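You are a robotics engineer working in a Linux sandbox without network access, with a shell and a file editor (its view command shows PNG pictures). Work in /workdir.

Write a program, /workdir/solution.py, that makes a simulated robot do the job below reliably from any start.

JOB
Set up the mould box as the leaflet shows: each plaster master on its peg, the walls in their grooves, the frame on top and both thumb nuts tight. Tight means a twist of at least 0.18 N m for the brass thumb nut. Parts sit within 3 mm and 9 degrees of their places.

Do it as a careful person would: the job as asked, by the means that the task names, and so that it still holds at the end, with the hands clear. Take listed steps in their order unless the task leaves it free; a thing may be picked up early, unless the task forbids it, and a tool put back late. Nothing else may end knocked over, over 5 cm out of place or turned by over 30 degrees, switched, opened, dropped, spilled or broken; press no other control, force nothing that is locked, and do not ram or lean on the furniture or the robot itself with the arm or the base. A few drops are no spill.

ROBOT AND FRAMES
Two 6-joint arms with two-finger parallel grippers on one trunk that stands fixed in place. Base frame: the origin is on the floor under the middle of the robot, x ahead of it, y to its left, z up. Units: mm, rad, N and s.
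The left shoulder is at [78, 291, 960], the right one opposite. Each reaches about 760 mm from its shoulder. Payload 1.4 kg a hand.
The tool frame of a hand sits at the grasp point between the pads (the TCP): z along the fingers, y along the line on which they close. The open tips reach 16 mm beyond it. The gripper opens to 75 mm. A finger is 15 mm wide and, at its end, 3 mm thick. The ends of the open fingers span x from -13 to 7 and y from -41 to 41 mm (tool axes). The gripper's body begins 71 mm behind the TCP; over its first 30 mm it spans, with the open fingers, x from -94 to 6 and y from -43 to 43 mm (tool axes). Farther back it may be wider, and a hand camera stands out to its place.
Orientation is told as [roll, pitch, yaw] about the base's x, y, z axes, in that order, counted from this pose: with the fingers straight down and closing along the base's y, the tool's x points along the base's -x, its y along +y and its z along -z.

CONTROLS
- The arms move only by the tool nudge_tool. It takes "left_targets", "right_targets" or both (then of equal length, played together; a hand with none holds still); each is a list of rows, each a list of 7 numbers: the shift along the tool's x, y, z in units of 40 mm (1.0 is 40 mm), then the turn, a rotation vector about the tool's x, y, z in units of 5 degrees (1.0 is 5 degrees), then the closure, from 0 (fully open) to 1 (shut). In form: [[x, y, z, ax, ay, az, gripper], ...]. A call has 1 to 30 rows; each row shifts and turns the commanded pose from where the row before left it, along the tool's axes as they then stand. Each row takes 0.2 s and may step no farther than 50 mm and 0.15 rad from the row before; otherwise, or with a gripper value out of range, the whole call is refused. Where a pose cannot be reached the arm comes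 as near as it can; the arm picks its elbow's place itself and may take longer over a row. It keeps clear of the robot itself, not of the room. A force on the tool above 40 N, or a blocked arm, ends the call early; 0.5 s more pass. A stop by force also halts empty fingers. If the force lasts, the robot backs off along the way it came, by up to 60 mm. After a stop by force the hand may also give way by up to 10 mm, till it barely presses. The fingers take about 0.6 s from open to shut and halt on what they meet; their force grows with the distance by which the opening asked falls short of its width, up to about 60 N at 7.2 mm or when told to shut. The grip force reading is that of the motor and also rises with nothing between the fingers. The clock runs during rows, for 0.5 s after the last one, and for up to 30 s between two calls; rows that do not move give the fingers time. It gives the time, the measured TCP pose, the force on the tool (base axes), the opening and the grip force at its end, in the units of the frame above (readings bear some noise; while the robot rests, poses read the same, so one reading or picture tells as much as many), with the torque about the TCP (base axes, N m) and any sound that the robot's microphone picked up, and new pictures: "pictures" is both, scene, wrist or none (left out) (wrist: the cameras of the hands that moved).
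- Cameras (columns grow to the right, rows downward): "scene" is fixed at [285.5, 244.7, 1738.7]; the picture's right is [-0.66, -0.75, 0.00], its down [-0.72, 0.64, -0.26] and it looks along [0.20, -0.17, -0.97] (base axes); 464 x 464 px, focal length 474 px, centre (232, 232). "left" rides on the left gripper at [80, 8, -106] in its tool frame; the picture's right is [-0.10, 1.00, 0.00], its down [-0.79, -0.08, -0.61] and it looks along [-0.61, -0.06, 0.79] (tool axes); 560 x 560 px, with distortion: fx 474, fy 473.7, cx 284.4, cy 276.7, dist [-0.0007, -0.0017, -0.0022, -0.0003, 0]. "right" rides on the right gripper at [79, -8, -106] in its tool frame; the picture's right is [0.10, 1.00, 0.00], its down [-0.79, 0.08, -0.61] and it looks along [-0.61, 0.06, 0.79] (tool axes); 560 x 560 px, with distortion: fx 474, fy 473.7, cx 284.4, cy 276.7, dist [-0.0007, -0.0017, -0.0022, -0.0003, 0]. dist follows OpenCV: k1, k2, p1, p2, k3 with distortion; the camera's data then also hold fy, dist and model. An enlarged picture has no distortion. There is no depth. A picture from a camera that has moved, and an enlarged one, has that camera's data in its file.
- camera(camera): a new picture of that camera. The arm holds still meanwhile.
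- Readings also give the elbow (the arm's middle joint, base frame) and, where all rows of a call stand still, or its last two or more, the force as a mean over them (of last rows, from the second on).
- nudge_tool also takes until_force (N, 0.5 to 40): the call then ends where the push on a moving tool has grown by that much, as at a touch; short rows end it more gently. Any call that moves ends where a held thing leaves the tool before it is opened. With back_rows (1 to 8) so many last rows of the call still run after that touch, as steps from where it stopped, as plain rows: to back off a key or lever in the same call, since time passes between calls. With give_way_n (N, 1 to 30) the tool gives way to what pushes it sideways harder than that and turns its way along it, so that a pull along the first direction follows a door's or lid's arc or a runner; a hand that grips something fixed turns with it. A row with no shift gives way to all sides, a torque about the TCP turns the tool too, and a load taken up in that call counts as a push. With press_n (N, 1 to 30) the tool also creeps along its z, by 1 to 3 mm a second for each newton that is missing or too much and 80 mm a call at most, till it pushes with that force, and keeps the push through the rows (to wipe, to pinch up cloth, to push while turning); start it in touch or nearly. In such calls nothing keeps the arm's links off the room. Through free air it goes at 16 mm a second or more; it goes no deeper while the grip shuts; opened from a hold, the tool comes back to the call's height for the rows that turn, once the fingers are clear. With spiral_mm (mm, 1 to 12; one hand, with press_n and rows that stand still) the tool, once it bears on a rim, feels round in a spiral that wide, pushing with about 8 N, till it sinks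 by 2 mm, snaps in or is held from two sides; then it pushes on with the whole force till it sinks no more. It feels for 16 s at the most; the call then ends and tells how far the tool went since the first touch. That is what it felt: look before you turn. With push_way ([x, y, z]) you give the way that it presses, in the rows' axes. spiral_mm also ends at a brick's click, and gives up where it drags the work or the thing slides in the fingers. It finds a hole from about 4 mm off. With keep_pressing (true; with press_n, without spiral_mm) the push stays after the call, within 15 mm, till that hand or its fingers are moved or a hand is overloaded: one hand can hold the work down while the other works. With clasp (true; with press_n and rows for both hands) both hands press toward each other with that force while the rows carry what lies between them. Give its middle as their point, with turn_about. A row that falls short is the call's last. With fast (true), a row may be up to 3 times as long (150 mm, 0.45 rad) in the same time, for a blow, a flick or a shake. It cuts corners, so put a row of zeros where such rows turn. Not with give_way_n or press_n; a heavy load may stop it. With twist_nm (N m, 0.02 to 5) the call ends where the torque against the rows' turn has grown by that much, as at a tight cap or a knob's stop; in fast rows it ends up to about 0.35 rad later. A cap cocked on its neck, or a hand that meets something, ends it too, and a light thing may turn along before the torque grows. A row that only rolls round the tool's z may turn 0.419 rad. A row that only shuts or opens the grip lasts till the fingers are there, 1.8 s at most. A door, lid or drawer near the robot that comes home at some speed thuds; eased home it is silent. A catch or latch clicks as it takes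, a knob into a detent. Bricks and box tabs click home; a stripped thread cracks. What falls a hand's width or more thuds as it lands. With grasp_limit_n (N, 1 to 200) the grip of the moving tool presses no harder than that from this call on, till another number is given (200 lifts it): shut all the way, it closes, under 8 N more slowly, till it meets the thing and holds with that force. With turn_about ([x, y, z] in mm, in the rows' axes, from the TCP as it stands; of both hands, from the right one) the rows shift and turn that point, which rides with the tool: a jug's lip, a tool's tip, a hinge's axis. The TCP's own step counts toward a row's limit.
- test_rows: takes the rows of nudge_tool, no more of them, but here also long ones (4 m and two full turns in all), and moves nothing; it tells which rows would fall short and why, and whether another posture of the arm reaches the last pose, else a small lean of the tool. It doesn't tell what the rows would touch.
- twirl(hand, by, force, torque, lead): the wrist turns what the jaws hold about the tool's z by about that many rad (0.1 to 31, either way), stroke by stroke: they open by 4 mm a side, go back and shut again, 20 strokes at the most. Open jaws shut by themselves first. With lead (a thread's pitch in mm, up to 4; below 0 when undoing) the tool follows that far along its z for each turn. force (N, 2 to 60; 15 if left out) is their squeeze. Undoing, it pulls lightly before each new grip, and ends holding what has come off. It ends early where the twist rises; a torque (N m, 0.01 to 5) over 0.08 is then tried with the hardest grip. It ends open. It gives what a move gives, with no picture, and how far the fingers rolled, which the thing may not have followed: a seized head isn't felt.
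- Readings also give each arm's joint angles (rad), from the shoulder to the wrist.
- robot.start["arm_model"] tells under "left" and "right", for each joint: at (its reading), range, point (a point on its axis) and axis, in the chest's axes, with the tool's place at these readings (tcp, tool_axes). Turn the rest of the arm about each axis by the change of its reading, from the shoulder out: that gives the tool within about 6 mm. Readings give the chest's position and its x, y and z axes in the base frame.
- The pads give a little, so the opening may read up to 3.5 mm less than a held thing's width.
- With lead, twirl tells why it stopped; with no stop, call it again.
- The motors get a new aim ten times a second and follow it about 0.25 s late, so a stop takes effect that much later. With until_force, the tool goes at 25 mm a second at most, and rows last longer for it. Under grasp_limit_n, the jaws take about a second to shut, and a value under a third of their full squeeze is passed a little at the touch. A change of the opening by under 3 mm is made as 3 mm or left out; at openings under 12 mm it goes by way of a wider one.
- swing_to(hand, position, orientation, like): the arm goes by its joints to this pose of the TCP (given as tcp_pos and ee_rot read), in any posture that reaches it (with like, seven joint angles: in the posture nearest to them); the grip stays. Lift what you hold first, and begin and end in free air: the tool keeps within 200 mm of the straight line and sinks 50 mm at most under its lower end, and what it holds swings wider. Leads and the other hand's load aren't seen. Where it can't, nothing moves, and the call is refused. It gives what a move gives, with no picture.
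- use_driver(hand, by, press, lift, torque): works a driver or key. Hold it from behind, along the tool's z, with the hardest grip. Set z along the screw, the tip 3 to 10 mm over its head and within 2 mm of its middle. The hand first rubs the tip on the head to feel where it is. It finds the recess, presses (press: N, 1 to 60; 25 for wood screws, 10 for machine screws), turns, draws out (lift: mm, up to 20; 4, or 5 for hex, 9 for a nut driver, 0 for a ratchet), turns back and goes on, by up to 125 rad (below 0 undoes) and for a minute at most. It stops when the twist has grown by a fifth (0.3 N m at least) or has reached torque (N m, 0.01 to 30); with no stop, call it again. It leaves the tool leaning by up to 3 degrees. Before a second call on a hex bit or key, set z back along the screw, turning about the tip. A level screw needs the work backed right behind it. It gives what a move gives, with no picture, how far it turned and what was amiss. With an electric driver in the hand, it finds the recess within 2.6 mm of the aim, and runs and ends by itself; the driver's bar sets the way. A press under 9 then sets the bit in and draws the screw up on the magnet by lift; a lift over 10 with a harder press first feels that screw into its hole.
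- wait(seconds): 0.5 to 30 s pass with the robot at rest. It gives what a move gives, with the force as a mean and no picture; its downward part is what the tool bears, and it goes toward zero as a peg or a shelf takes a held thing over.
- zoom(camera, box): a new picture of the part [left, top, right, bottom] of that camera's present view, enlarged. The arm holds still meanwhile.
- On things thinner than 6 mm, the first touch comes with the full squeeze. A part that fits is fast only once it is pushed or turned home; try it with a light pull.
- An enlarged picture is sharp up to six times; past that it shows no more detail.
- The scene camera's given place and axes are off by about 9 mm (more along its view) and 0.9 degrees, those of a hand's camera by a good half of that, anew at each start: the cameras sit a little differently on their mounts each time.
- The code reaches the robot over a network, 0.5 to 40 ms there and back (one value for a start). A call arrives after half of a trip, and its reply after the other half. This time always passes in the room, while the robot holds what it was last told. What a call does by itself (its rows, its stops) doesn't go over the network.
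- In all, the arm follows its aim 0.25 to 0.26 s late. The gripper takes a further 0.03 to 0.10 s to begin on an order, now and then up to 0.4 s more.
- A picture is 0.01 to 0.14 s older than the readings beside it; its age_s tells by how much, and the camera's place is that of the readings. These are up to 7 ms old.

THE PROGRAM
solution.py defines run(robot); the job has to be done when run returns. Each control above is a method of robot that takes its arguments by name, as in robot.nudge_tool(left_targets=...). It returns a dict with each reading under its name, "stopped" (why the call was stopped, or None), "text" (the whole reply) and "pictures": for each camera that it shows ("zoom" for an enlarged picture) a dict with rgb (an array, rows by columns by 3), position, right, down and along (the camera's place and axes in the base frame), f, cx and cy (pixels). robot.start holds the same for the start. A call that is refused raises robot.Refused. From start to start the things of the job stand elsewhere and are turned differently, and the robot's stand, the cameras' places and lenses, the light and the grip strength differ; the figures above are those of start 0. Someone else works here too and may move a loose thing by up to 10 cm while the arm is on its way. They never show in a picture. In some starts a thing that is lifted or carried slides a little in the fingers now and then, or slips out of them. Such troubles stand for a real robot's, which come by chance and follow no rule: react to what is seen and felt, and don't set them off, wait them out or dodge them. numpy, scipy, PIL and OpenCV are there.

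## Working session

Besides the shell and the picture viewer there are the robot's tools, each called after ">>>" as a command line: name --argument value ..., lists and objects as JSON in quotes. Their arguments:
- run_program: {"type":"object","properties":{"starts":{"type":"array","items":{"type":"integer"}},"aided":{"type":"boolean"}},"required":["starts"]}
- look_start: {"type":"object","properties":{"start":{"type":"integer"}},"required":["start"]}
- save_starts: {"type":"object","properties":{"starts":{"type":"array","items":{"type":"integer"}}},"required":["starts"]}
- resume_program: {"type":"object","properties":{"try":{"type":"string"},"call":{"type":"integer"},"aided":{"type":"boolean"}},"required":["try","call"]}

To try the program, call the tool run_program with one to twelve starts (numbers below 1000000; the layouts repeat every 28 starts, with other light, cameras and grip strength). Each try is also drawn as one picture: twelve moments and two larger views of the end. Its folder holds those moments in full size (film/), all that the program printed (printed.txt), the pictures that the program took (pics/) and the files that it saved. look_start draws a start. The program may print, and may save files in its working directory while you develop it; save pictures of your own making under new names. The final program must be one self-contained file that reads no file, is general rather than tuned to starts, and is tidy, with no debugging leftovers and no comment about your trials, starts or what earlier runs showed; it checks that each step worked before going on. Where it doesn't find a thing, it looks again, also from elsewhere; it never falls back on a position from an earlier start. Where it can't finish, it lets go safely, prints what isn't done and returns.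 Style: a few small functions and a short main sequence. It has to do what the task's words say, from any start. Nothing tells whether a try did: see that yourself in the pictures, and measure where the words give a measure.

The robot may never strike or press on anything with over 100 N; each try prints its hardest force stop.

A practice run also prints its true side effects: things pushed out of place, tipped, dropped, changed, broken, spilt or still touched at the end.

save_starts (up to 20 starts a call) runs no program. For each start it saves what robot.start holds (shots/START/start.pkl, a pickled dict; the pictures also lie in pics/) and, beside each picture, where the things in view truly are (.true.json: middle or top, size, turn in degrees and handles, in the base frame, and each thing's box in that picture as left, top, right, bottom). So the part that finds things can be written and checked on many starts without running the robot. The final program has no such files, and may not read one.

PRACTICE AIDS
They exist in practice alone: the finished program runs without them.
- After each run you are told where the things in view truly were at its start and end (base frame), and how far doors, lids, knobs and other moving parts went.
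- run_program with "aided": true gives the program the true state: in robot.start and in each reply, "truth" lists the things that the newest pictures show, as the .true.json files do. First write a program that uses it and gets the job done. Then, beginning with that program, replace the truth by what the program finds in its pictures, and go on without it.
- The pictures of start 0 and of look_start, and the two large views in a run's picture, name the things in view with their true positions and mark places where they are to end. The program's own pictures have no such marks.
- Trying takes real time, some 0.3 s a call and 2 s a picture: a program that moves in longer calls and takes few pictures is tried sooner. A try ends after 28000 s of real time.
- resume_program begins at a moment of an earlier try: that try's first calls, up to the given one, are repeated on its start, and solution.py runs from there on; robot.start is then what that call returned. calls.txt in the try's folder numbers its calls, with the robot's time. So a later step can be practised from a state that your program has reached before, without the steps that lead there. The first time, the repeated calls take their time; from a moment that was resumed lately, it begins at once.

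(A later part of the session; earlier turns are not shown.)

```bash
cd /workdir && cat src/d_hand.py src/e_find.py
```

```text
# ---------------------------------------------------------------- arms

UPPER_ARM, FOREARM, ELBOW_BEND, WRIST = 264.0, 252.26, 0.24, 74.0
TOOL_OFFSET = np.array([44.0, 0.0, 166.3])
LOWEST = np.array([-2.5, -1.45, 0.1, -1.50, 0.3, -2.02])
HIGHEST = np.array([2.9, 2.0, 2.95, 1.50, 2.85, 2.02])
STICTION = np.array([0.008, 0.027, 0.011, 0.013, 0.013, 0.013])
MOST_STICTION = np.array([0.028, 0.05, 0.028, 0.028, 0.028, 0.028])
SAG = np.array([0.0, 0.004, 0.0, 0.0, 0.0, 0.0])
LOOSENESS = np.r_[0.003, 0.004, 0.004, 0.008, 0.006, 0.006]
JAW = 75.0
HAND_POINTS, NEAREST = np.array([(-40, 0, -85, 1), (88, 0, -145, 1), (-44, 0, -166, 1)]).T, np.array([242, 178, 215])


def forward(q, side):
    """The tool's poses for joint angles q; side is 1 for the left arm, -1 for the right."""
    turn, shoulder, elbow, wrist, swing, roll = np.moveaxis(q, -1, 0)
    links = (UPPER_ARM, shoulder), (FOREARM, shoulder + elbow - ELBOW_BEND), (WRIST, shoulder + elbow + wrist)
    r, z = (sum(length * part(angle) for length, angle in links) for part in (np.sin, np.cos))
    arm = flat(60, 300 * side, -side * turn, 960 + z) @ flat(20 + r, 0, 0, 0) @ spun(1, links[2][1] - np.pi)
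    return arm @ spun(0, side * (swing - np.pi / 2)) @ spun(2, side * roll) @ pose(DOWN @ TOOL_OFFSET, DOWN)


def inverse(T, side):
    """Joint angles for tool poses, and how far (mm) the arm is from being stretched out."""
    R = T[..., :3, :3]
    x, y, z = np.moveaxis(T[..., :3, 3] - R @ TOOL_OFFSET - [60, 300 * side, 960], -1, 0)
    heading = np.arctan2(y, x)
    R = flat(0, 0, -heading)[..., :3, :3] @ R
    pitch, swing = np.arctan2(R[..., 0, 2], R[..., 2, 2]) % (2 * np.pi), np.arcsin(np.clip(R[..., 1, 2], -1, 1))
    r, z = np.hypot(x, y) - 20 - WRIST * np.sin(pitch), z - WRIST * np.cos(pitch)
    span = np.hypot(r, z)
    elbow = np.arccos(np.clip((span ** 2 - UPPER_ARM ** 2 - FOREARM ** 2) / (2 * UPPER_ARM * FOREARM), -1, 0.99))
    shoulder = np.arctan2(r, z) - np.arctan2(FOREARM * np.sin(elbow), UPPER_ARM + FOREARM * np.cos(elbow))
    q = [-side * heading, shoulder, elbow + ELBOW_BEND, pitch - shoulder - elbow - ELBOW_BEND,
         np.pi / 2 + side * swing, side * np.arctan2(-R[..., 1, 0], R[..., 1, 1])]
    return np.stack(q, -1), UPPER_ARM + FOREARM - span


class Arm:
    """One arm: where its tool truly is, and moves that allow for the friction of its joints."""

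    def __init__(self, robot, name):
        self.robot, self.name, self.side = robot, name, 1 if name == "left" else -1
        self.closure, self.lead, self.kick, self.idle_twists = 0.0, 0.8 * STICTION, STICTION.copy(), [0.12]
        self.read(robot.start)
        self.mount = inv(self.told) @ View(robot.start["pictures"][name]).T
        self.error = np.zeros(15)
        self.doubt = np.diag(np.r_[0.012, 0.012, 0.012, 0.04, 0.03, 0.05, 20, 20, 3, [4] * 3, [0.008] * 3] ** 2)
        self.seen_at, self.aim, self.sent_to, self.failed = self.q, self.told, self.told, []

    def read(self, reply):
        def get(key):
            return np.array(reply[f"{self.name}_{key}"], float)

        self.told = pose(get("tcp_pos"), Rotation.from_euler("xyz", get("ee_rot")).as_matrix() @ DOWN)
        self.width, self.push = float(get("width")), np.r_[get("force"), get("torque")]
        q = np.delete(get("joint angles"), 2)
        trust = np.array([10, 10, 10, 2e3, 2e3, 2e3])
        J = jacobian(lambda change: forward(q + change, self.side), 6) * trust[:, None]
        self.q = q + np.linalg.solve(J.T @ J + np.eye(6) * 1600 ** 2, J.T @ (gap(forward(q, self.side), self.told) * trust))

    # The error holds six joint offsets, a shift of the arm's foot and a pose error of the tool.

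    def true_pose(self, q, error=None):
        e = self.error if error is None else error
        return nudged(pose(e[6:9]) @ forward(q + e[:6], self.side), e[9:])

    def joints(self, T):
        e = self.error
        q, spare = inverse(pose(-e[6:9]) @ T @ inv(nudged(np.eye(4), e[9:])), self.side)
        return q - e[:6], spare

    @property
    def tool(self):
        return self.true_pose(self.q)

    T = tool

    def slack(self, T):
        """How easily the arm takes poses: below zero they are out of reach."""
        (q, spare), (lowest, highest) = self.joints(T), self.limits()
        return np.min([spare - 1.3, 200 * np.minimum(q - lowest, highest - q).min(-1), 2 * self.off_trunk(q)], axis=0)

    def limits(self):
        """The range of the joints' readings; where a joint is far from its reading, it meets its stop sooner."""
        return LOWEST - np.minimum(self.error[:6] + 0.05, 0), HIGHEST - np.maximum(self.error[:6] - 0.05, 0)

    def off_trunk(self, q):
        """How much nearer to its own trunk the robot lets the hand come."""
        return (forward(q, self.side)[..., 0, :] @ HAND_POINTS - NEAREST).min(-1)

    def failures(self, T):
        """How often a step went wrong over or under a tool pose."""
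        return sum(norm(gap(T, U)[:2]) < 20 and norm(gap(T, U)[3:]) < 0.22 for U in self.failed)

    def correct(self, J, miss, noise):
        """A Kalman step on the error."""
        gain = self.doubt @ J.T @ inv(J @ self.doubt @ J.T + noise)
        self.error = self.error + gain @ miss
        self.doubt = self.doubt - gain @ J @ self.doubt

    def calibrate(self, views):
        """Finds where the camera truly sits from the open fingers in these views."""
        mount, score = true_mount(views, self.mount)
        note(self.name, "mount", (inv(self.mount) @ mount)[:3, 3], score)  #dbg
        self.error[9:] = gap(np.eye(4), nudged(np.eye(4), self.error[9:]) @ self.mount @ inv(mount))
        self.mount = mount
        self.correct(np.eye(15)[9:], -self.error[9:], np.diag(np.r_[[1.0] * 3, [0.006] * 3] ** 2))
        for view in views:
            view.hide_hand(mount, JAW)

    def learn(self, camera, information):
        """Corrects the error by a true pose of the camera."""
        moved = np.minimum(abs(self.q - self.seen_at) / 0.03 + 0.3, 1) + abs(self.q - self.seen_at)
        self.doubt[:6, :6] += np.diag((LOOSENESS * moved) ** 2)
        self.seen_at = self.q
        J = jacobian(lambda change: self.true_pose(self.q, self.error + change) @ self.mount, 15)
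        self.correct(J, gap(self.tool @ self.mount, camera), 0.2 * inv(information + 1e-6 * np.eye(6)))

    def look(self):
        """A picture from the hand's camera, placed by the mat's grid."""
        return self.place_view(View(self.robot.camera(camera=self.name)["pictures"][self.name]))

    def place_view(self, view):
        view.T = self.tool @ self.mount
        found = mat_pose(view)
        before = view.T  #dbg
        if found:
            self.learn(*found)
        view.T = self.tool @ self.mount
        view.hide_hand(self.mount, self.width)
        keep_view(self, view, before, found)  #dbg
        return view

    def ease(self):
        """Commands the pose that the arm has, in absolute terms, so that the aim is known afterwards."""
        self.aim = forward(self.q - SAG, self.side)
        angles = Rotation.from_matrix(self.aim[:3, :3] @ DOWN).as_euler("xyz")
        before = self.q  #dbg
        self.read(self.robot.swing_to(hand=self.name, position=self.aim[:3, 3].tolist(), orientation=angles.tolist(),
                                      like=np.insert(self.q, 2, 0).tolist()))
        if abs(self.q - before).max() > 0.01: note(" EASE", ((self.q - before) * 1e3).astype(int))  #dbg

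    def rows(self, aims):
        rows = []
        for q in aims:
            T = forward(q - SAG, self.side)
            whole = gap(self.aim, T)
            parts = int(max(norm(whole[:3]) / 49, norm(whole[3:]) / 0.148)) + 1
            for _ in range(parts):
                R = self.aim[:3, :3]
                step = np.r_[R.T @ whole[:3], R.T @ whole[3:]] / parts
                rows.append([*(step[:3] / 40).tolist(), *(np.degrees(step[3:]) / 5).tolist(), self.closure])
                self.aim = nudged(self.aim, step)
        return rows

    def play(self, aims, **options):
        """Commands these joint angles one after the other."""
        rows = self.rows(aims)
        for k in range(0, len(rows), 30):
            reply = self.robot.nudge_tool(**{f"{self.name}_targets": rows[k:k + 30]}, **options)
            self.read(reply)
            if reply["stopped"] or "out of reach" in reply["text"]:
                note("STOP")  #dbg
                self.ease()
                expect(not reply["stopped"], f"the {self.name} hand lost its load or met something", Lost)
                return False
        return True

    def grind(self, path):
        """Follows joint angles from the first on, and keeps up the push that they make."""
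        self.play(path[1:] + np.clip(np.diff(path, axis=0) / 0.001, -1, 1) * self.lead)

    def follow(self, path, free=True):
        """Follows joint angles with each joint led by its friction, which a move in free air helps to tell."""
        path = np.array([self.q, *path])
        way = np.clip(np.diff(path, axis=0) / 0.003, -1, 1)
        led, last = path[1:] + way * self.lead, path[-1] - path[-2]
        done = self.play([*led[:-1], *(led[-1] - s * last for s in (0.4, 0.1, 0)), path[-1]])
        if done and free:
            over = (self.q - path[-1]) * way[-1] * (abs(last) > 0.006)
            self.lead = np.clip(self.lead - 0.3 * over, 0.3 * STICTION, MOST_STICTION)
            _MOVES.append((self.name, path[-1], last, self.q - path[-1], self.lead))  #dbg
        return done

    def towards(self, T):
        """The joint angles that come nearest to a pose."""
        return np.clip(self.joints(pose((max(-self.off_trunk(self.joints(T)[0]), 0), 0, 0)) @ T)[0], *self.limits())

    def line(self, T, start=None, step=25.0):
        """Joint angles along the straight way to a pose."""
        start = self.tool if start is None else start
        whole = gap(start, T)
        count = int(max(norm(whole[:3]) / step, norm(whole[3:]) / 0.1)) + 1
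        return [self.towards(pose(start[:3, 3] + s * whole[:3], rot(s * whole[3:]) @ start[:3, :3]))
                for s in np.arange(1, count + 1) / count]

    def arc(self, T, start, fine=1):
        """Joint angles along a sweep to a pose, with the height changing evenly."""
        first, last = self.towards(start), self.towards(T)
        count = int(fine * max(norm(gap(start, T)[:3]) / 38, abs(last - first).max() / 0.125)) + 1
        path = []
        for s in np.r_[np.arange(1, count) / count, 1 - 0.25 / count, 1]:
            between = self.true_pose(first + s * (last - first))
            between[2, 3] = start[2, 3] + s * (T[2, 3] - start[2, 3])
            path.append(self.towards(between))
        return path

    def go(self, T, step=20.0, free=True):
        done = self.follow(self.line(T, step=step), free)
        note(" go", gap(self.tool, T)[:3], ((self.q - self.joints(T)[0]) * 1e3).astype(int))  #dbg
        return done

    def settle(self, T, point=(0, 0, 0), within=(0.4, 1.5, 0.015), tries=5):
        """Pulses the joints till a point of the tool is where pose T has it: sideways, in height, in turn."""
        limits = np.array([within[0], within[0], within[1], within[2], within[2], within[2]])
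        for _ in range(tries):
            miss = gap(self.tool @ pose(point), T @ pose(point)) / limits
            if max(norm(miss[:2]), abs(miss[2:]).max()) < 1:
                return True
            J = jacobian(lambda change: self.true_pose(self.q + change) @ pose(point), 6) / limits[:, None]
            free = np.ones(6, bool)
            for least in ([0, 0.005, 0, 0, 0, 0], [0.002, 0.005, 0.006, 0, 0, 0], [0.002, 0.005, 0.006, 0.001, 0.001, 0.002], 0):
                change = np.zeros(6)
                change[free] = np.linalg.solve(J[:, free].T @ J[:, free] + 1e3 * np.eye(free.sum()), J[:, free].T @ miss)
                free &= abs(change) >= least
            goal = self.q + change
            led = goal + np.sign(change) * self.kick
            self.play([led, led, goal])
            short = np.sign(change) * (goal - self.q)
            self.kick = np.clip(self.kick + short * np.where(short > 0.8 * abs(change), 0.7, 0.3), 0.5 * STICTION, MOST_STICTION)
            note(" pulse", (miss * limits)[:3], (change * 1e3).astype(int), ((self.q - goal) * 1e3).astype(int))  #dbg
        return False

    def stir(self, T, size):
        """Presses toward a pose while the wrist feels round in a spiral."""
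        q = self.towards(T)
        q += np.sign(q - self.towards(raised(T, 10))) * self.lead * [0, 1, 1, 0, 0, 0]
        angle = np.arange(1, 28) * np.pi / 4
        spiral = np.c_[np.zeros((27, 3)), 0.7 * np.cos(angle), np.sin(angle), 0.5 * np.sin(1.5 * angle)]
        self.play([*(q + size * np.interp(angle, (0, 11, 16, 21.5), (0.4, 1, 1, 0.2))[:, None] * spiral), q])

    def grip(self, width, **options):
        self.closure = float(np.clip(1 - width / JAW, 0, 1))
        reply = self.robot.nudge_tool(**{f"{self.name}_targets": [[0] * 6 + [self.closure]]}, **options)
        self.read(reply)
        if width < 70: note(" grip", width, "->", self.width, reply[f"{self.name}_grasp_force"])  #dbg


# ---------------------------------------------------------------- finding things

CELL = 2.0
MAP_X, MAP_Y = np.arange(120, 900, CELL), np.arange(-460, 640, CELL)
MAP = np.stack(np.meshgrid(MAP_X, MAP_Y, indexing="ij"), -1)
ON_TABLE = (20, 20, 0, 0, 0, 0.3)


def slopes(views, shape, z):
    """A map of which way the shape's colour falls off at height z, as complex numbers."""
    points = np.dstack([MAP, np.full(MAP.shape[:2], z)])
    total, weights = 0, 0.02
    for view in views:
        tone = (view.smooth @ shape.colours[-1 if shape.colours is BLUE else 0]).astype("f4")
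        pixels = view.project(points)
        level, tone = (cv2.GaussianBlur(view.sample(i, pixels), (0, 0), 0.7) for i in (view.smooth.mean(2), tone))
        gx, gy = np.gradient(tone)
        weight = view.sample(view.clear, pixels) * np.minimum(400 / norm(points - view.T[:3, 3]), 1.2) ** 4
        total = total - weight * (gx + 1j * gy) / (np.hypot(gx, gy) + 0.06 * level + 2)
        weights = weights + weight
    return total / weights


def matches(field, places, outs, turns):
    """For each cell, how well an outline fits the slopes at its best turn, and that turn."""
    spectrum = fft.fft2(field.astype("c8"))
    best, turned = np.full(field.shape, -1.0), np.zeros(field.shape)
    for turn in turns:
        spots = places * np.exp(1j * turn) / CELL
        kernel = np.zeros(field.shape, "c8")
        np.add.at(kernel, (np.round(spots.real).astype(int), np.round(spots.imag).astype(int)), outs * np.exp(1j * turn))
        score = fft.ifft2(spectrum * fft.fft2(kernel).conj()).real / len(places)
        turned[score > best] = turn
        best = np.maximum(best, score)
    return best, turned


def peaks(score, count, apart):
    score, found = score.copy(), []
    for _ in range(count):
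        found.append(np.unravel_index(score.argmax(), score.shape))
        score[norm(MAP - MAP[found[-1]]) < apart] = -1
    return found


def covered(things, margin):
    """The cells near the things' footprints."""
    mask = np.zeros(MAP.shape[:2], bool)
    for shape, T in things:
        mask |= (abs((MAP - T[:2, 3]) @ T[:2, :2]) < shape.size[:2] + margin).all(2)
    return mask


def find_mat(views):
    """The lowest and the highest x and y at which the mat's lines cross."""
    lines = np.concatenate([view.lines for view in views])
    cells = MAP[::3, ::3].reshape(-1, 2)
    crossed = np.min([cKDTree(lines[lines[:, 2] == k, :2]).query_ball_point(cells, 16, return_length=True)
                      for k in (0, 1)], axis=0)
    label = cv2.connectedComponents((crossed >= 3).reshape(MAP[::3, ::3].shape[:2]).astype("u1"))[1].ravel()
    mat = cells[label == np.bincount(label)[1:].argmax() + 1]
    return np.percentile(mat, [0.5, 99.5], axis=0)


def find_flat(shape, views, foot, allowed, count=1):
    """Poses of things with a flat top whose foot is at a given height."""
    top = shape.edges[~shape.rim]
    turns = np.arange(0, np.pi, 2.5 / shape.size[:2].max())
    score, turned = matches(slopes(views, shape, foot + top[0, 0, 2]), top[:, 0] @ [1, 1j, 0], top[:, 2] @ [1, 1j, 0], turns)
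    fits = [fit(shape, flat(*MAP[p], turned[p], foot), views, ON_TABLE) for p in peaks(score * allowed, count + 2, 25)]
    return sorted(fits, key=lambda f: -f[1])[:count]


def find_leaflet(views):
    """The pose of the leaflet's lower edge; its x points into the leaflet."""
    places = 1j * np.arange(-210, 210, 3.0)
    score, turned = matches(slopes(views, PLATE, TABLE + 3), places, -np.ones(len(places)), np.arange(-0.5, 0.5, 0.012))
    p = peaks(score * (MAP[..., 0] > 500) * (MAP[..., 0] < 890), 1, 0)[0]
    return flat(*MAP[p], turned[p])


def locate(shape, T, views, reach, solids):
    """Fits a small thing that stands within a reach of T, at any turn."""
    views, quarters = nearest_views(views, T), T @ flat(0, 0, np.arange(0, shape.period - 0.01, np.pi / 2), 0)
    return best(fit(shape, scan(shape, U, views, reach, solids), views, ON_TABLE, 2.5, solids) for U in quarters)


def nearest_views(views, T, count=3):
    seeing = [v for v in views if v.shows(at(T, CORNERS * [12, 12, 8] + [0, 0, 10])).all()]
    return sorted(seeing, key=lambda v: norm(v.T[:3, 3] - T[:3, 3]))[:count]


def tints(views, T):
    """Which shares of a small thing's face look yellow and blue."""
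    points = at(T, np.r_[np.c_[ring(9, 12), np.full(12, 15)], np.c_[ring(13, 12), np.full(12, 8)]])
    red, _, blue = np.concatenate([v.sample(v.smooth, v.project(points)) for v in views] + [np.zeros((1, 3))]).T
    return np.mean(blue < 0.6 * red - 4), np.mean(red < 0.6 * blue - 4)


def find_small(shapes, views, allowed, solids=()):
    """Poses and scores for small things of the given shapes that stand on the table."""
    circle = np.concatenate([ring(r, 40) @ [1, 1j] for r in (9, 11, 13, 15)])
    oval = np.concatenate([np.array(lid(oblong(12 + r, r), 0))[:, (0, 2)] @ [1, 1j, 0] for r in (6, 8, 10)])
    grey, yellow = (slopes(views, shape, TABLE + 11) for shape in (FLOOR, NUT))
    scores = [matches(field, circle, circle / abs(circle), [0])[0] for field in (grey, yellow)]
    scores.append(matches(grey, *oval.T, np.arange(0, np.pi, 0.2))[0])
    score = cv2.GaussianBlur(np.max(scores, axis=0), (0, 0), 1.5) * allowed
    table = []
    for T in (flat(*MAP[p]) for p in peaks(score, len(shapes) + 4, 26)):
        yellow, blue = tints(nearest_views(views, T), T)
        fits = {s: locate(s, T, views, 12, solids) for s in set(shapes)}
        table.append([(fits[s][0], fits[s][1] * (1 - blue) * (1 if (yellow > 0.15) == (s is NUT) else 0.7)) for s in shapes])
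    rows, columns = linear_sum_assignment([[-f[1] for f in row] for row in table])
    return [locate(shapes[k], table[rows[j]][k][0], views, 4, solids) for k, j in enumerate(np.argsort(columns))]


def lettering(T, views):
    """How much brighter the middle of the plate's rim at -y is than its ends; white letters mark the front."""
    strip = at(T, np.stack(np.meshgrid(np.arange(-40, 40), np.arange(-56, -47), [PLATE_TOP]), -1).reshape(-1, 3))
    studs = [box_planes(T, box + [[0], [3]]) for box in PLATE.boxes[1:]]
    greys = [v.sample(v.rgb, v.project(strip)).mean(-1).reshape(9, 80) for v in views if v.shows(strip, studs).all()]
    return np.mean([g[:, 20:60].mean() / np.r_[g[:, :15], g[:, 65:]].mean() - 1 for g in greys] or [0.06])
```

```bash
cd /workdir && cat src/f_bench.py src/g_plan.py
```

```text
# ---------------------------------------------------------------- the bench

PALM = [CORNERS * [50, 45, 15] + [-44, 0, -86], CORNERS * [55, 60, 70] + [-40, 0, -171],
        np.array([(x, y, z) for x, z in ((0, -100), (60, -90), (97, -92), (112, -111), (85, -140), (0, -140)) for y in (-32, 32)])]
LEAFLET = np.array([(193 * s, y, 265 * s) for s in np.linspace(0, 1, 30) for y in np.linspace(-214, 214, 37)]
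                   + [(193 * s, y, z) for s in np.linspace(0, 1, 14) for z in np.arange(0, 265 * s, 15) for y in (-214, 214)])
ROOM, SEEN, NOWHERE = 640.0, 0.45, flat(-2000, 0)
STANDING = (5, 5, 0, 0, 0, 0.1)
SURVEY = [(260, 110, 990, -1.5, 0), (340, 220, 1020, -1.2, 0.2), (340, 330, 990, -1.2, 0.2), (420, 165, 1020, 0, 0.2),
          (520, 165, 990, 0, 0.4), (520, 385, 990, 0, 0.4), (420, 385, 990, 0.8, 0.2), (260, 275, 990, 1.5, 0),
          (280, 385, 990, 0.4, 0)]
NO_POSES = np.zeros((0, 4, 4))
AMISS = {LONG_WALL: spun(0, np.array([-0.23, -0.11, 0.11, 0.23])), DOUBLE_STEP: spun(2, np.arange(1, 4) * np.pi / 2)}


class Thing:
    """A thing that rides on its base: another thing, a hand, or None for the table."""

    def __init__(self, name, shape, T, base=None):
        self.name, self.shape = name, shape
        self.seat, self.gripped, self.looks, self.turns, self.twist = None, None, None, 0.0, 0.0
        self.put(T, base)

    def put(self, T, base=None):
        self.base, self.local = base, inv(base.T) @ T if base else T

    def hold(self, T, arm):
        """Notes a pose in a hand from which later slides are measured."""
        self.put(T, arm)
        self.gripped, self.looks = self.local, None

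    @property
    def T(self):
        return self.base.T @ self.local if self.base else self.local

    @property
    def found(self):
        return self.T[0, 3] > 0


def near_seat(thing, seat):
    """Whether a thing that rides on the plate is in a seat."""
    off = gap(seat, thing.local)
    return norm(off[:2]) < 2.6 and off[2] < 2.3 and (thing.shape.period < 1 or abs(wrap(off[5], thing.shape.period)) < 0.15)


@functools.lru_cache(maxsize=None)
def hand_planes(width):
    return [(hull_planes(s), s.min(0), s.max(0)) for s in PALM + finger_solids(width, np.linspace(-5, -94, 88)[16 - FINGER_Z])]


def clearance(points, T, width, load=None, enough=25.0):
    """The room between the hand at pose T, with a load given as shape and place in the hand, and all around it."""
    palm = at(T, np.concatenate(PALM))
    room = min(enough, palm[:, 2].min() - TABLE + 2, ROOM - abs(palm[:, 1]).max())
    local = at(inv(T), points)
    for planes, low, high in hand_planes(round(width)):
        near = local[((local > low - room) & (local < high + room)).all(1)]
        room = (near @ planes[:, :3].T + planes[:, 3]).max(1).min(initial=room)
    if load:
        local = at(inv(load[1]), local)
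        for middle, half in load[0].boxes:
            room = (abs(local - middle) - half).max(1).min(initial=room)
    return room


class Bench:
    """The arms and what is known of the things on the table."""

    def __init__(self, robot):
        self.arms = self.left, self.right = Arm(robot, "left"), Arm(robot, "right")
        self.things, self.fixed, self.pulled = [Thing(name, shape, NOWHERE) for name, shape in KINDS], np.zeros((0, 3)), 0.0
        self.plate, self.holder, self.rest, self.frame = self.things[:4]
        self.station_cost, self.surveys, self.handled = 0.0, 0, None
        for wall, y in zip(self.all_of(LONG_WALL, SHORT_WALL), SLOTS):
            wall.put(NOWHERE @ flat(0, y, 0, SLOT_FLOOR), self.holder)
        for arm in self.arms:
            arm.error[6:8] = self.left.error[6:8]
            arm.place_view(View(robot.start["pictures"][arm.name]))
            arm.ease()

    def other(self, arm):
        return self.right if arm is self.left else self.left

    def all_of(self, *shapes):
        return [t for t in self.things if t.shape in shapes]

    def loose(self):
        return [t for t in self.things if t.seat is None]

    def small(self):
        return [t for t in self.loose() if t.shape in SMALL_SHAPES]

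    def open_seats(self):
        return [(shape, seat) for shape, seat in SEATS if not any(t.seat is seat for t in self.things)]

    def seat_for(self, thing):
        return next(seat for shape, seat in self.open_seats() if shape is thing.shape)

    def riders(self, body):
        return [t for t in self.things if t.base is body]

    def load(self, arm):
        return next((t for t in self.things if t.base is arm), None)

    def points(self, *without):
        """Points on all that a hand must keep clear of."""
        return np.concatenate([self.fixed] + [at(t.T, t.shape.skin) for t in self.things if t not in without])

    def solids(self, *without):
        """What may hide edges or stand too close to them."""
        return [box_planes(t.T, box + [[0, 0, 0], [1, 1, 0]]) for t in self.things if t not in without for box in t.shape.boxes]

    def fit(self, thing, T, views, spread, reach):
        """Fits a thing from a guess at its pose; the holder is fitted with the walls in it."""
        about = thing.base.T @ pose(PAD) if thing.base in self.arms else levelled(T, T[2, 3])
        was = thing.local
        thing.put(T, thing.base)
        riders = [(t.shape, t.local, self.solids(t)) for t in self.riders(thing) if thing is self.holder]
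        found = fit(thing.shape, T, views, spread, reach, self.solids(thing), about, riders)
        thing.local = was
        return found

    def look(self, arm):
        """A picture from a hand; where it shows too little of the mat, the plate tells the camera's pose."""
        view = arm.look()
        if not len(view.lines):
            T, score = fit(PLATE, self.plate.T, [view], (4, 4, 4, 0.015, 0.015, 0.02), 5, self.solids(self.plate), arm.tool)
            if score > 0.7:
                arm.learn(self.plate.T @ inv(T) @ view.T, np.diag([2] * 3 + [1e5] * 3))
                view.T = arm.tool @ arm.mount
            note(" anchor", score, gap(self.plate.T, T)[:3])  #dbg
        return view

    def park(self, arm):
        home = downward((270, 380 * arm.side, 960), 0)
        if norm(gap(arm.tool, home)[:3]) > 30:
            self.carry(arm, home)

    def carry(self, arm, T):
        """Takes the hand to pose T over everything, no higher than it must."""
        load = self.load(arm)
        points, start, arm.sent_to = self.points(load), arm.tool, T
        lowest = TABLE + 32 + (start[2, 3] - load.T[2, 3] if load else 16)
        load = load and (load.shape, load.local)
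        for height in np.arange(max(min(start[2, 3], T[2, 3]), lowest), 1030, 12):
            ends = [raised(U, max(height - U[2, 3], 0)) for U in (start, T)]
            poses = [arm.true_pose(q) for q in arm.arc(ends[1], ends[0], fine=3)]
            rooms = [clearance(points, U, arm.width, load) for U in [ends[0], *poses]]
            if min(rooms) >= (min(14, rooms[0] - 2, rooms[-1] - 2) if min(rooms[0], rooms[-1]) > 8 else 14):
                break
        path = (arm.line(ends[0]) if height > start[2, 3] else []) + arm.arc(ends[1], ends[0])
        arm.follow(path + (arm.line(T, ends[1]) if height > T[2, 3] else []))
        arm.ease()
        if norm(gap(arm.tool, T)[:3]) > 20 and T[0, 3] > 300:
            arm.look()
            arm.go(T)
        expect(norm(gap(arm.tool, T)[:3]) < 35, f"the {arm.name} hand fell short")
        note(arm.name, "carry", T[:3, 3].round(), "h", height, "room", min(rooms), "miss", gap(arm.tool, T)[:3])  #dbg

    def look_round(self, arm, aside):
        """Pictures of this arm's half of the table."""
        self.park(self.other(arm))
        load, views = self.load(arm), []
        if not load:
            arm.grip(JAW)
        for x, y, z, yaw, lean in SURVEY:
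            self.carry(arm, downward((x, y * arm.side, z), (yaw + aside) * arm.side, lean))
            views.append(arm.look())
            if load:
                views[-1].hide_hand(arm.mount, arm.width, [at(load.local, b[0] + (b[1] + 3) * CORNERS) for b in load.shape.boxes])
        if not load:
            arm.calibrate(views)
        return views

    def free_cells(self, *without):
        """Where on the map a thing may stand that hasn't been found."""
        cells = ((MAP > self.mat[0] - 8) & (MAP < self.mat[1] + [100, 8])).all(2)
        cells &= (abs((MAP - self.leaflet[:2, 3]) @ self.leaflet[:2, :2] - [200, 0]) > [205, 225]).any(2)
        return cells & ~covered([(t.shape, t.T) for t in self.things if t not in without], 6)

    def anywhere(self):
        """Where on the map a fallen thing may lie."""
        return cv2.dilate(self.free_cells(*self.things).astype("u1"), np.ones((25, 25))).astype(bool) & (MAP[..., 0] < 730)

    def survey(self):
        """Looks over the whole table, each time a little differently, and finds the things that are not where they were."""
        aside, self.surveys = 0.25 * np.sin(2.4 * self.surveys), self.surveys + 1
        views = self.look_round(self.left, aside) + self.look_round(self.right, aside)
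        self.find(views)
        return views

    def find(self, views):
        self.mat, self.leaflet = find_mat(views), find_leaflet(views)
        self.fixed = at(self.leaflet, LEAFLET)
        either_way = find_flat(PLATE, views, TABLE, self.free_cells(*self.things))[0][0] @ flat(0, 0, np.array([0, np.pi]), 0)
        known = bool(self.riders(self.plate))
        self.confirm(self.plate, views, [max(either_way, key=lambda T: T[:3, 0] @ self.plate.T[:3, 0] if known else lettering(T, views))])
        for thing in (t for t in self.loose() if t.base is self.plate):
            seat = self.open_seats()[0][1]
            thing.local = seat
            if self.confirm(thing, views, thing.T @ AMISS.get(thing.shape, NO_POSES)) and near_seat(thing, seat):
                thing.seat = thing.local = seat
        if self.frame.seat is None and self.frame.base not in self.arms:
            self.find_frame(views)
        if self.riders(self.holder):
            self.find_holder(views)
        for shape in (LONG_WALL, SHORT_WALL):
            walls = self.missing(views, shape)
            for wall, (T, score) in zip(walls, walls and find_flat(shape, views, TABLE, self.free_cells(*self.small()), len(walls))):
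                wall.put(T if score > SEEN else NOWHERE)
        small = self.missing(views, *SMALL_SHAPES)
        for thing, (T, score) in zip(small, small and find_small([t.shape for t in small], views, self.free_cells(), self.solids())):
            thing.put(T if score > SEEN else NOWHERE)
            note(" found", thing.name, score, versus(thing))  #dbg

    def confirm(self, thing, views, guesses=()):
        """Puts a thing where it fits best, of its old place and the guesses, and tells whether it shows there."""
        T, score = best(self.fit(thing, T, nearest_views(views, T), STANDING, 4) for T in [thing.T, *guesses])
        note(" there?", thing.name, gap(thing.T, T)[:3], score)  #dbg
        if score > SEEN:
            thing.put(T, thing.base)
        return score > SEEN

    def find_frame(self, views):
        cells = self.free_cells(self.rest, *self.loose())
        cells &= ~covered([(PLATE, self.plate.T)], 6)
        if not self.confirm(self.frame, views, [find_flat(FRAME, views, TABLE + z, cells)[0][0] for z in (REST_TOP, 0)]):
            self.frame.put(NOWHERE)
        elif self.frame.base is None and self.frame.T[2, 3] > TABLE + 7:
            self.rest.put(levelled(self.frame.T, TABLE))

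    def find_holder(self, views):
        """Finds the holder by the walls that stand in it."""
        walls = self.riders(self.holder)
        kin = [wall for wall in walls if wall.shape is walls[0].shape]
        found = find_flat(kin[0].shape, views, TABLE + SLOT_FLOOR, self.free_cells(self.holder, *walls, *self.small()), len(kin))
        guesses = [T @ flat(0, 0, turn, 0) @ inv(wall.local) for T, _ in found for turn in (0, np.pi) for wall in kin]
        self.confirm(self.holder, views, [T for T in guesses if T[:3, 1] @ T[:3, 3] > 0])

    def missing(self, views, *shapes):
        """The loose things of these shapes that have to be sought on the table."""
        lost = [t for t in self.loose() if t.shape in shapes and t.base not in self.arms and not (t.base and self.confirm(t, views))]
        for thing in lost:
            thing.put(NOWHERE)
        return lost


# ---------------------------------------------------------------- grips and plans

Grip = collections.namedtuple("Grip", "T held width extra cost")
Plan = collections.namedtuple("Plan", "cost thing arm grip start goal")
TIPS = np.array([(6, 0, 16), (-5, 0, 16), (-11, 0, 10), (-19, 0, 0)])
PAD = np.array([-1, 0, 10])
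RELEASE, MARGIN, HOPELESS = 6.0, 15.0, 20.0
SEATS = [(WALL_BLOCK, flat(-26, 17, 0, PLATE_TOP)), (DOUBLE_STEP, flat(28, 15, 0, PLATE_TOP)),
         (COLUMN, flat(24, -19, 0, PLATE_TOP)), (FLOOR, flat(-28, -16, 0, PLATE_TOP)),
         (LONG_WALL, flat(0, 39, 0, GROOVE_FLOOR)), (LONG_WALL, flat(0, -39, np.pi, GROOVE_FLOOR)),
         (SHORT_WALL, flat(-59, 0, np.pi / 2, GROOVE_FLOOR)), (SHORT_WALL, flat(59, 0, np.pi / 2, GROOVE_FLOOR)),
         (FRAME, flat(0, 0, 0, WALL_TOP)), *[(NUT, flat(x, 0, 0, FRAME_TOP + THREAD)) for x in (-STUD_X, STUD_X)]]


def grip(point, yaw, width, lean=0.0, cost=0.0, extra=20.0, skew=0.0, short=0.0):
    """A tool pose on a thing: the pads' middle is over the point and their lowest corner is at its height.

    To reach farther the pads may stop short of the point, or come askew and turn the thing as they shut.
    """
    R = downward((0, 0, 0), 0, lean)[:3, :3]
    held = flat(*point[:2], yaw, point[2]) @ pose((-short - R[0] @ PAD, 0, -(TIPS @ R[2]).min()), R)
    return Grip(flat(0, 0, skew, 0) @ held, held, width, extra, cost + 2 * abs(lean) + 6 * abs(skew) + short / 3)


def small_grips(sides, low, high, fetching):
    grips = [grip((0, 0, low), yaw, width, lean, cost) for yaw, width, cost in sides
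             for lean in ([0, -0.25, 0.25, -0.45, 0.45, -0.62, 0.62, 0.72] if fetching else [0])]
    return grips + [grip((0, 0, high), yaw, width, lean, cost + 1, 30, skew, short) for yaw, width, cost in sides * fetching
                    for lean in (0.62, 0.72, 0.8, 0.87, 0.91, 0.95) for skew in (0, -0.25, 0.25) for short in (0, 2)]


def all_grips(fetching):
    """For each shape, its grips apart from those that its symmetry gives."""
    quarter, both = np.pi / 2, (0, np.pi)
    return {WALL_BLOCK: small_grips([(0, 13, 0), (quarter, 38, 0.5)], 4, 9, fetching),
            DOUBLE_STEP: small_grips([(k * quarter, 25, 0.3 * (1 - k % 2)) for k in range(4)], 3, 4, fetching),
            COLUMN: small_grips([(0, 21, 0)], 6, 14, fetching),
            FLOOR: small_grips([(0, 25, 0)], 3, 4, fetching),
            NUT: small_grips([(0, 27, 0)], 5, 7, fetching),
            LONG_WALL: [grip((5, 0, 26), np.pi, 6), grip((-5, 0, 26), 0, 6)],
            SHORT_WALL: [grip((0, 0, 28), 0, 6)],
            FRAME: [grip((0, 39.5, z), yaw, 13, 0, 2 * (z > 0)) for yaw in both for z in (-9, 1)]
            + [grip((72.5, 0, -4), quarter + yaw, 39, lean, 4) for yaw in both for lean in (0.3, 0.45, 0.6)],
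            PLATE: [grip((x * s, y * s, 9.5), turn + yaw, width, lean, abs(x) / 60 + 4 * lean, 4.5)
                    for x, y, turn, width in [(x, 52.25, 0, 19.5) for x in (-45, 0, 45)] + [(80.25, 0, quarter, 35.5)]
                    for s in (1, -1) for yaw in both for lean in (0, 0.3, 0.55)]}


SEATING_GRIPS, FETCHING_GRIPS = all_grips(False), all_grips(True)
TOP_GRIPS = {LONG_WALL: [grip((0, 0, 36), yaw, 6, extra=24) for yaw in (0, np.pi)], SHORT_WALL: [grip((0, 0, 36), 0, 6)]}


def turns(shape):
    """The turns that leave a shape as it is."""
    return flat(0, 0, np.arange(0, 2 * np.pi - 0.01, shape.period), 0)


def reach_cost(arm, T, margin=0.0):
    """What it costs to come down to tool poses: more near the end of the reach, and hopeless beyond it."""
    slack = np.minimum(arm.slack(T), arm.slack(raised(T, 50)) + 6) - margin
    return np.where(slack > 0, 4 * np.exp(-abs(slack) / 12) + 4 * np.exp(-abs(slack) / 4), HOPELESS - slack / 3)


def least_reach_cost(arm, shape, T, g, margin=0.0):
    return np.min([reach_cost(arm, T @ turn @ g.T, margin) for turn in turns(shape)], axis=0)


def room_above(points, T, width):
    return min(clearance(points, raised(T, dz), width, enough=12) for dz in (0, 25, 60))


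def effort(arm, T, width, points):
    """The cost of coming down to a tool pose among other things."""
    cost = float(reach_cost(arm, T))
    if cost >= HOPELESS:
        return cost
    room = room_above(points, T, width) if at(T, TIPS)[:, 2].min() > TABLE else 0
    return cost + (8 * np.exp(-room / 3) + min(2.5 * arm.failures(T), 5) if room > 1.5 else HOPELESS)


def easiest(arm, shape, T, held, width, points):
    """The cost and the pose of the like-looking turn of pose T that is easiest for a grip."""
    return min(((effort(arm, T @ turn @ held, width, points), T @ turn) for turn in turns(shape)), key=lambda o: o[0])


def ways(bench, thing, T, grips, extra=12.0, without=()):
    """For each arm and grip, the cost of holding a thing at pose T, and the turn of T to take."""
    points = bench.points(thing, *without)
    for arm, g in itertools.product(bench.arms, grips[thing.shape]):
        cost, U = easiest(arm, thing.shape, T, g.T, g.width + min(g.extra, extra), points)
        yield Plan(cost + g.cost, thing, arm, g, U, U)


def cheapest(plans):
    return min(plans, key=lambda plan: plan.cost, default=Plan(np.inf, *[None] * 5))


def direct_plan(bench, thing, goal):
    """The cheapest way to take a thing to a goal in one grip."""
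    pairs = zip(ways(bench, thing, thing.T, SEATING_GRIPS), ways(bench, thing, goal, SEATING_GRIPS, RELEASE))
    return cheapest(pick._replace(cost=pick.cost + place.cost, goal=place.goal) for pick, place in pairs)


def relays(bench, thing, goal, picks, keep_clear=()):
    """Ways to take a thing to a free spot from which it can go to the goal in one grip.

    The goal of each pick tells how the thing is to be held over the spot.
    """
    radius, points = norm(thing.shape.size[:2]), bench.points(thing)
    taken = [(t.shape, t.T) for t in bench.things if t is not thing] + [(HOLDER, handy_holder(bench)), *keep_clear]
    free = ~covered(taken, radius + 18)
    free &= (MAP[..., 0] > bench.mat[0, 0] + radius + 5) & (MAP[..., 0] < 540) & (abs(MAP[..., 1]) < 400)
    x, y = MAP[::8, ::8][free[::8, ::8]].T
    spots = flat(x[:, None], y[:, None], np.arange(0, 2 * np.pi, np.pi / 9)).reshape(-1, 4, 4)
    crowded = cKDTree(points[:, :2]).query(spots[:, :2, 3])[0] - radius
    onward = np.min([way.cost + least_reach_cost(way.arm, thing.shape, spots, way.grip, MARGIN)
                     for way in ways(bench, thing, goal, SEATING_GRIPS, RELEASE)], axis=0)
    onward += norm(spots[:, :2, 3] - thing.T[:2, 3]) / 200 + 12 * np.exp(-crowded / 12)
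    for pick in picks:
        tools = spots @ pick.goal @ pick.grip.held
        costs = onward + reach_cost(pick.arm, tools) + abs(wrap(yaw_of(tools) - yaw_of(pick.start @ pick.grip.held))) / 3
        for k in np.argsort(costs)[:400:10]:
            put = effort(pick.arm, tools[k], pick.grip.width + RELEASE, points)
            if put < HOPELESS:
                yield pick._replace(cost=pick.cost + costs[k] + put, goal=spots[k] @ pick.goal)


def relay_plan(bench, thing, goal, keep_clear=()):
    picks = sorted(ways(bench, thing, thing.T, FETCHING_GRIPS), key=lambda way: way.cost)[:6]
    return cheapest(relays(bench, thing, goal, [pick._replace(goal=np.eye(4)) for pick in picks if pick.cost < HOPELESS], keep_clear))


def held_plan(bench, arm, goal):
    """The way to take what a hand holds to a goal in the grip that it has."""
    thing = bench.load(arm)
    g = Grip(inv(thing.local), inv(thing.local), thing.width, 0, 0)
    cost, U = easiest(arm, thing.shape, goal, g.T, g.width + RELEASE, bench.points(thing))
    return Plan(cost, thing, arm, g, thing.T, U)


def slides(start, goals, count=9):
    """Level poses along the way from a start to each goal."""
    share = np.linspace(0, 1, count)
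    x, y, z = np.moveaxis(start[:3, 3] + share[:, None] * (goals[..., None, :3, 3] - start[:3, 3]), -1, 0)
    return flat(x, y, yaw_of(start) + share * wrap(yaw_of(goals) - yaw_of(start))[..., None], z)


def room_beside(shape, poses, points):
    """How far points lie outside a shape's footprint, for each pose and point."""
    local = (points[:, :2] - poses[..., None, :2, 3]) @ poses[..., :2, :2]
    return (abs(local) - shape.size[:2]).max(-1)


def drag_plan(bench, body, handle, goals, costs):
    """The best way to slide a body by a handle to one of the goals, and the small things that are in its way."""
    small, riders = bench.small(), [body, *bench.riders(body)]
    big = bench.points(*small, *riders)
    big = np.unique(big[big[:, 2] < TABLE + 25, :2] // 12, axis=0) * 12 + 6
    paths = slides(body.T, goals)
    room = np.array([room_beside(body.shape, path, big).min(-1, initial=99) for path in paths])
    costs = costs + 500 * (room.min(1) < np.minimum(room[:, 0] - 2, 14)) + 4 * np.exp(-room[:, -1] / 12)
    swept = room_beside(body.shape, paths, np.array([t.T[:3, 3] for t in small]).reshape(-1, 3)).min(1)
    swept = swept < [norm(t.shape.size[:2]) + (80 if t.T[0, 3] < 235 and body is bench.plate else 13) for t in small]
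    plans, points = [], bench.points(*small, *riders)
    for way in ways(bench, handle, handle.T, SEATING_GRIPS, without=small):
        tools = paths @ inv(body.T) @ way.start @ way.grip.T
        reach = reach_cost(way.arm, tools).max(1)
        total = way.cost + costs + reach + 1.5 * swept.sum(1) + 1e3 * (np.maximum(reach, way.cost) >= HOPELESS)
        k = total.argmin()
        if total[k] < 1e3 and room[k].min() > min(room[k, 0] - 2, 8) and min(room_above(points, T, way.grip.width + RELEASE) for T in tools[k, 1:]) > 6:
            plans.append((way._replace(cost=total[k], goal=goals[k]), list(itertools.compress(small, swept[k]))))
    return min(plans, key=lambda plan: plan[0].cost, default=(cheapest([]), []))


def holder_too_far(bench):
    """By how much the holder stands farther off than is handy."""
    distance = min(norm(bench.holder.T[:2, 3] - (50, 300 * arm.side)) for arm in bench.arms)
    return max(distance - 395, 0) if len(bench.riders(bench.holder)) > 1 else 0


def handy_holder(bench):
    return bench.holder.T @ flat(0, -holder_too_far(bench), 0, 0)


def stroke_share(arm, nuts, margin):
    """Which share of a full turn the hand can make round nuts at these poses."""
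    return np.mean([arm.slack(raised(nuts @ turn @ SEATING_GRIPS[NUT][0].T, 15)) > margin for turn in turns(NUT)], axis=0)


def seating_cost(bench, plates, margin=0.0):
    """For poses of the plate, what it costs to bring the parts that are not yet on it to their seats."""
    total = 0
    if holder_too_far(bench) > 25:
        total = 12.0 * (room_beside(PLATE, plates, at(handy_holder(bench), HOLDER.skin[::7])).min(-1) < margin + 5)
    for shape, seat in bench.open_seats():
        thing = next(t for t in bench.loose() if t.shape is shape)
        start = handy_holder(bench) @ thing.local if thing.base is bench.holder else thing.T
        relay = 3 if shape in SMALL_SHAPES else np.inf
        total += np.min([min(least_reach_cost(arm, shape, start, g), relay) + g.cost
                         + least_reach_cost(arm, shape, plates @ seat, g, margin) for arm in bench.arms for g in SEATING_GRIPS[shape]], axis=0)
        if shape is NUT:
            total += 25 * np.maximum(0.58 - np.max([stroke_share(arm, plates @ seat, margin) for arm in bench.arms], axis=0), 0)
    return total


def station_plan(bench):
    """How to slide the plate to where the hands reach all its seats well."""
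    T = bench.plate.T
    x, y, turn = (a.ravel() for a in np.meshgrid(np.arange(320, 520, 20), np.arange(-20, 180, 20), np.arange(-6, 7) * 0.22))
    goals = flat(x, y, yaw_of(T) + turn)[x > bench.mat[0, 0] + 80]
    moved = norm(goals[:, :2, 3] - T[:2, 3]) / 150 + abs(wrap(yaw_of(goals) - yaw_of(T)))
    return drag_plan(bench, bench.plate, bench.plate, goals, seating_cost(bench, goals, MARGIN) + moved)


def holder_plan(bench, distance):
    """How to slide the holder along its length by about a distance, by the nearest short wall in it."""
    holder, (aside, along) = bench.holder, np.reshape(np.meshgrid((0, -15, 15), distance * np.linspace(0.5, 1, 11)), (2, -1))
    handle = min(bench.riders(holder), key=lambda t: t.local[1, 3])
    return drag_plan(bench, holder, handle, holder.T @ flat(aside, along, 0, 0), abs(along - distance) / 2 + abs(aside))
```

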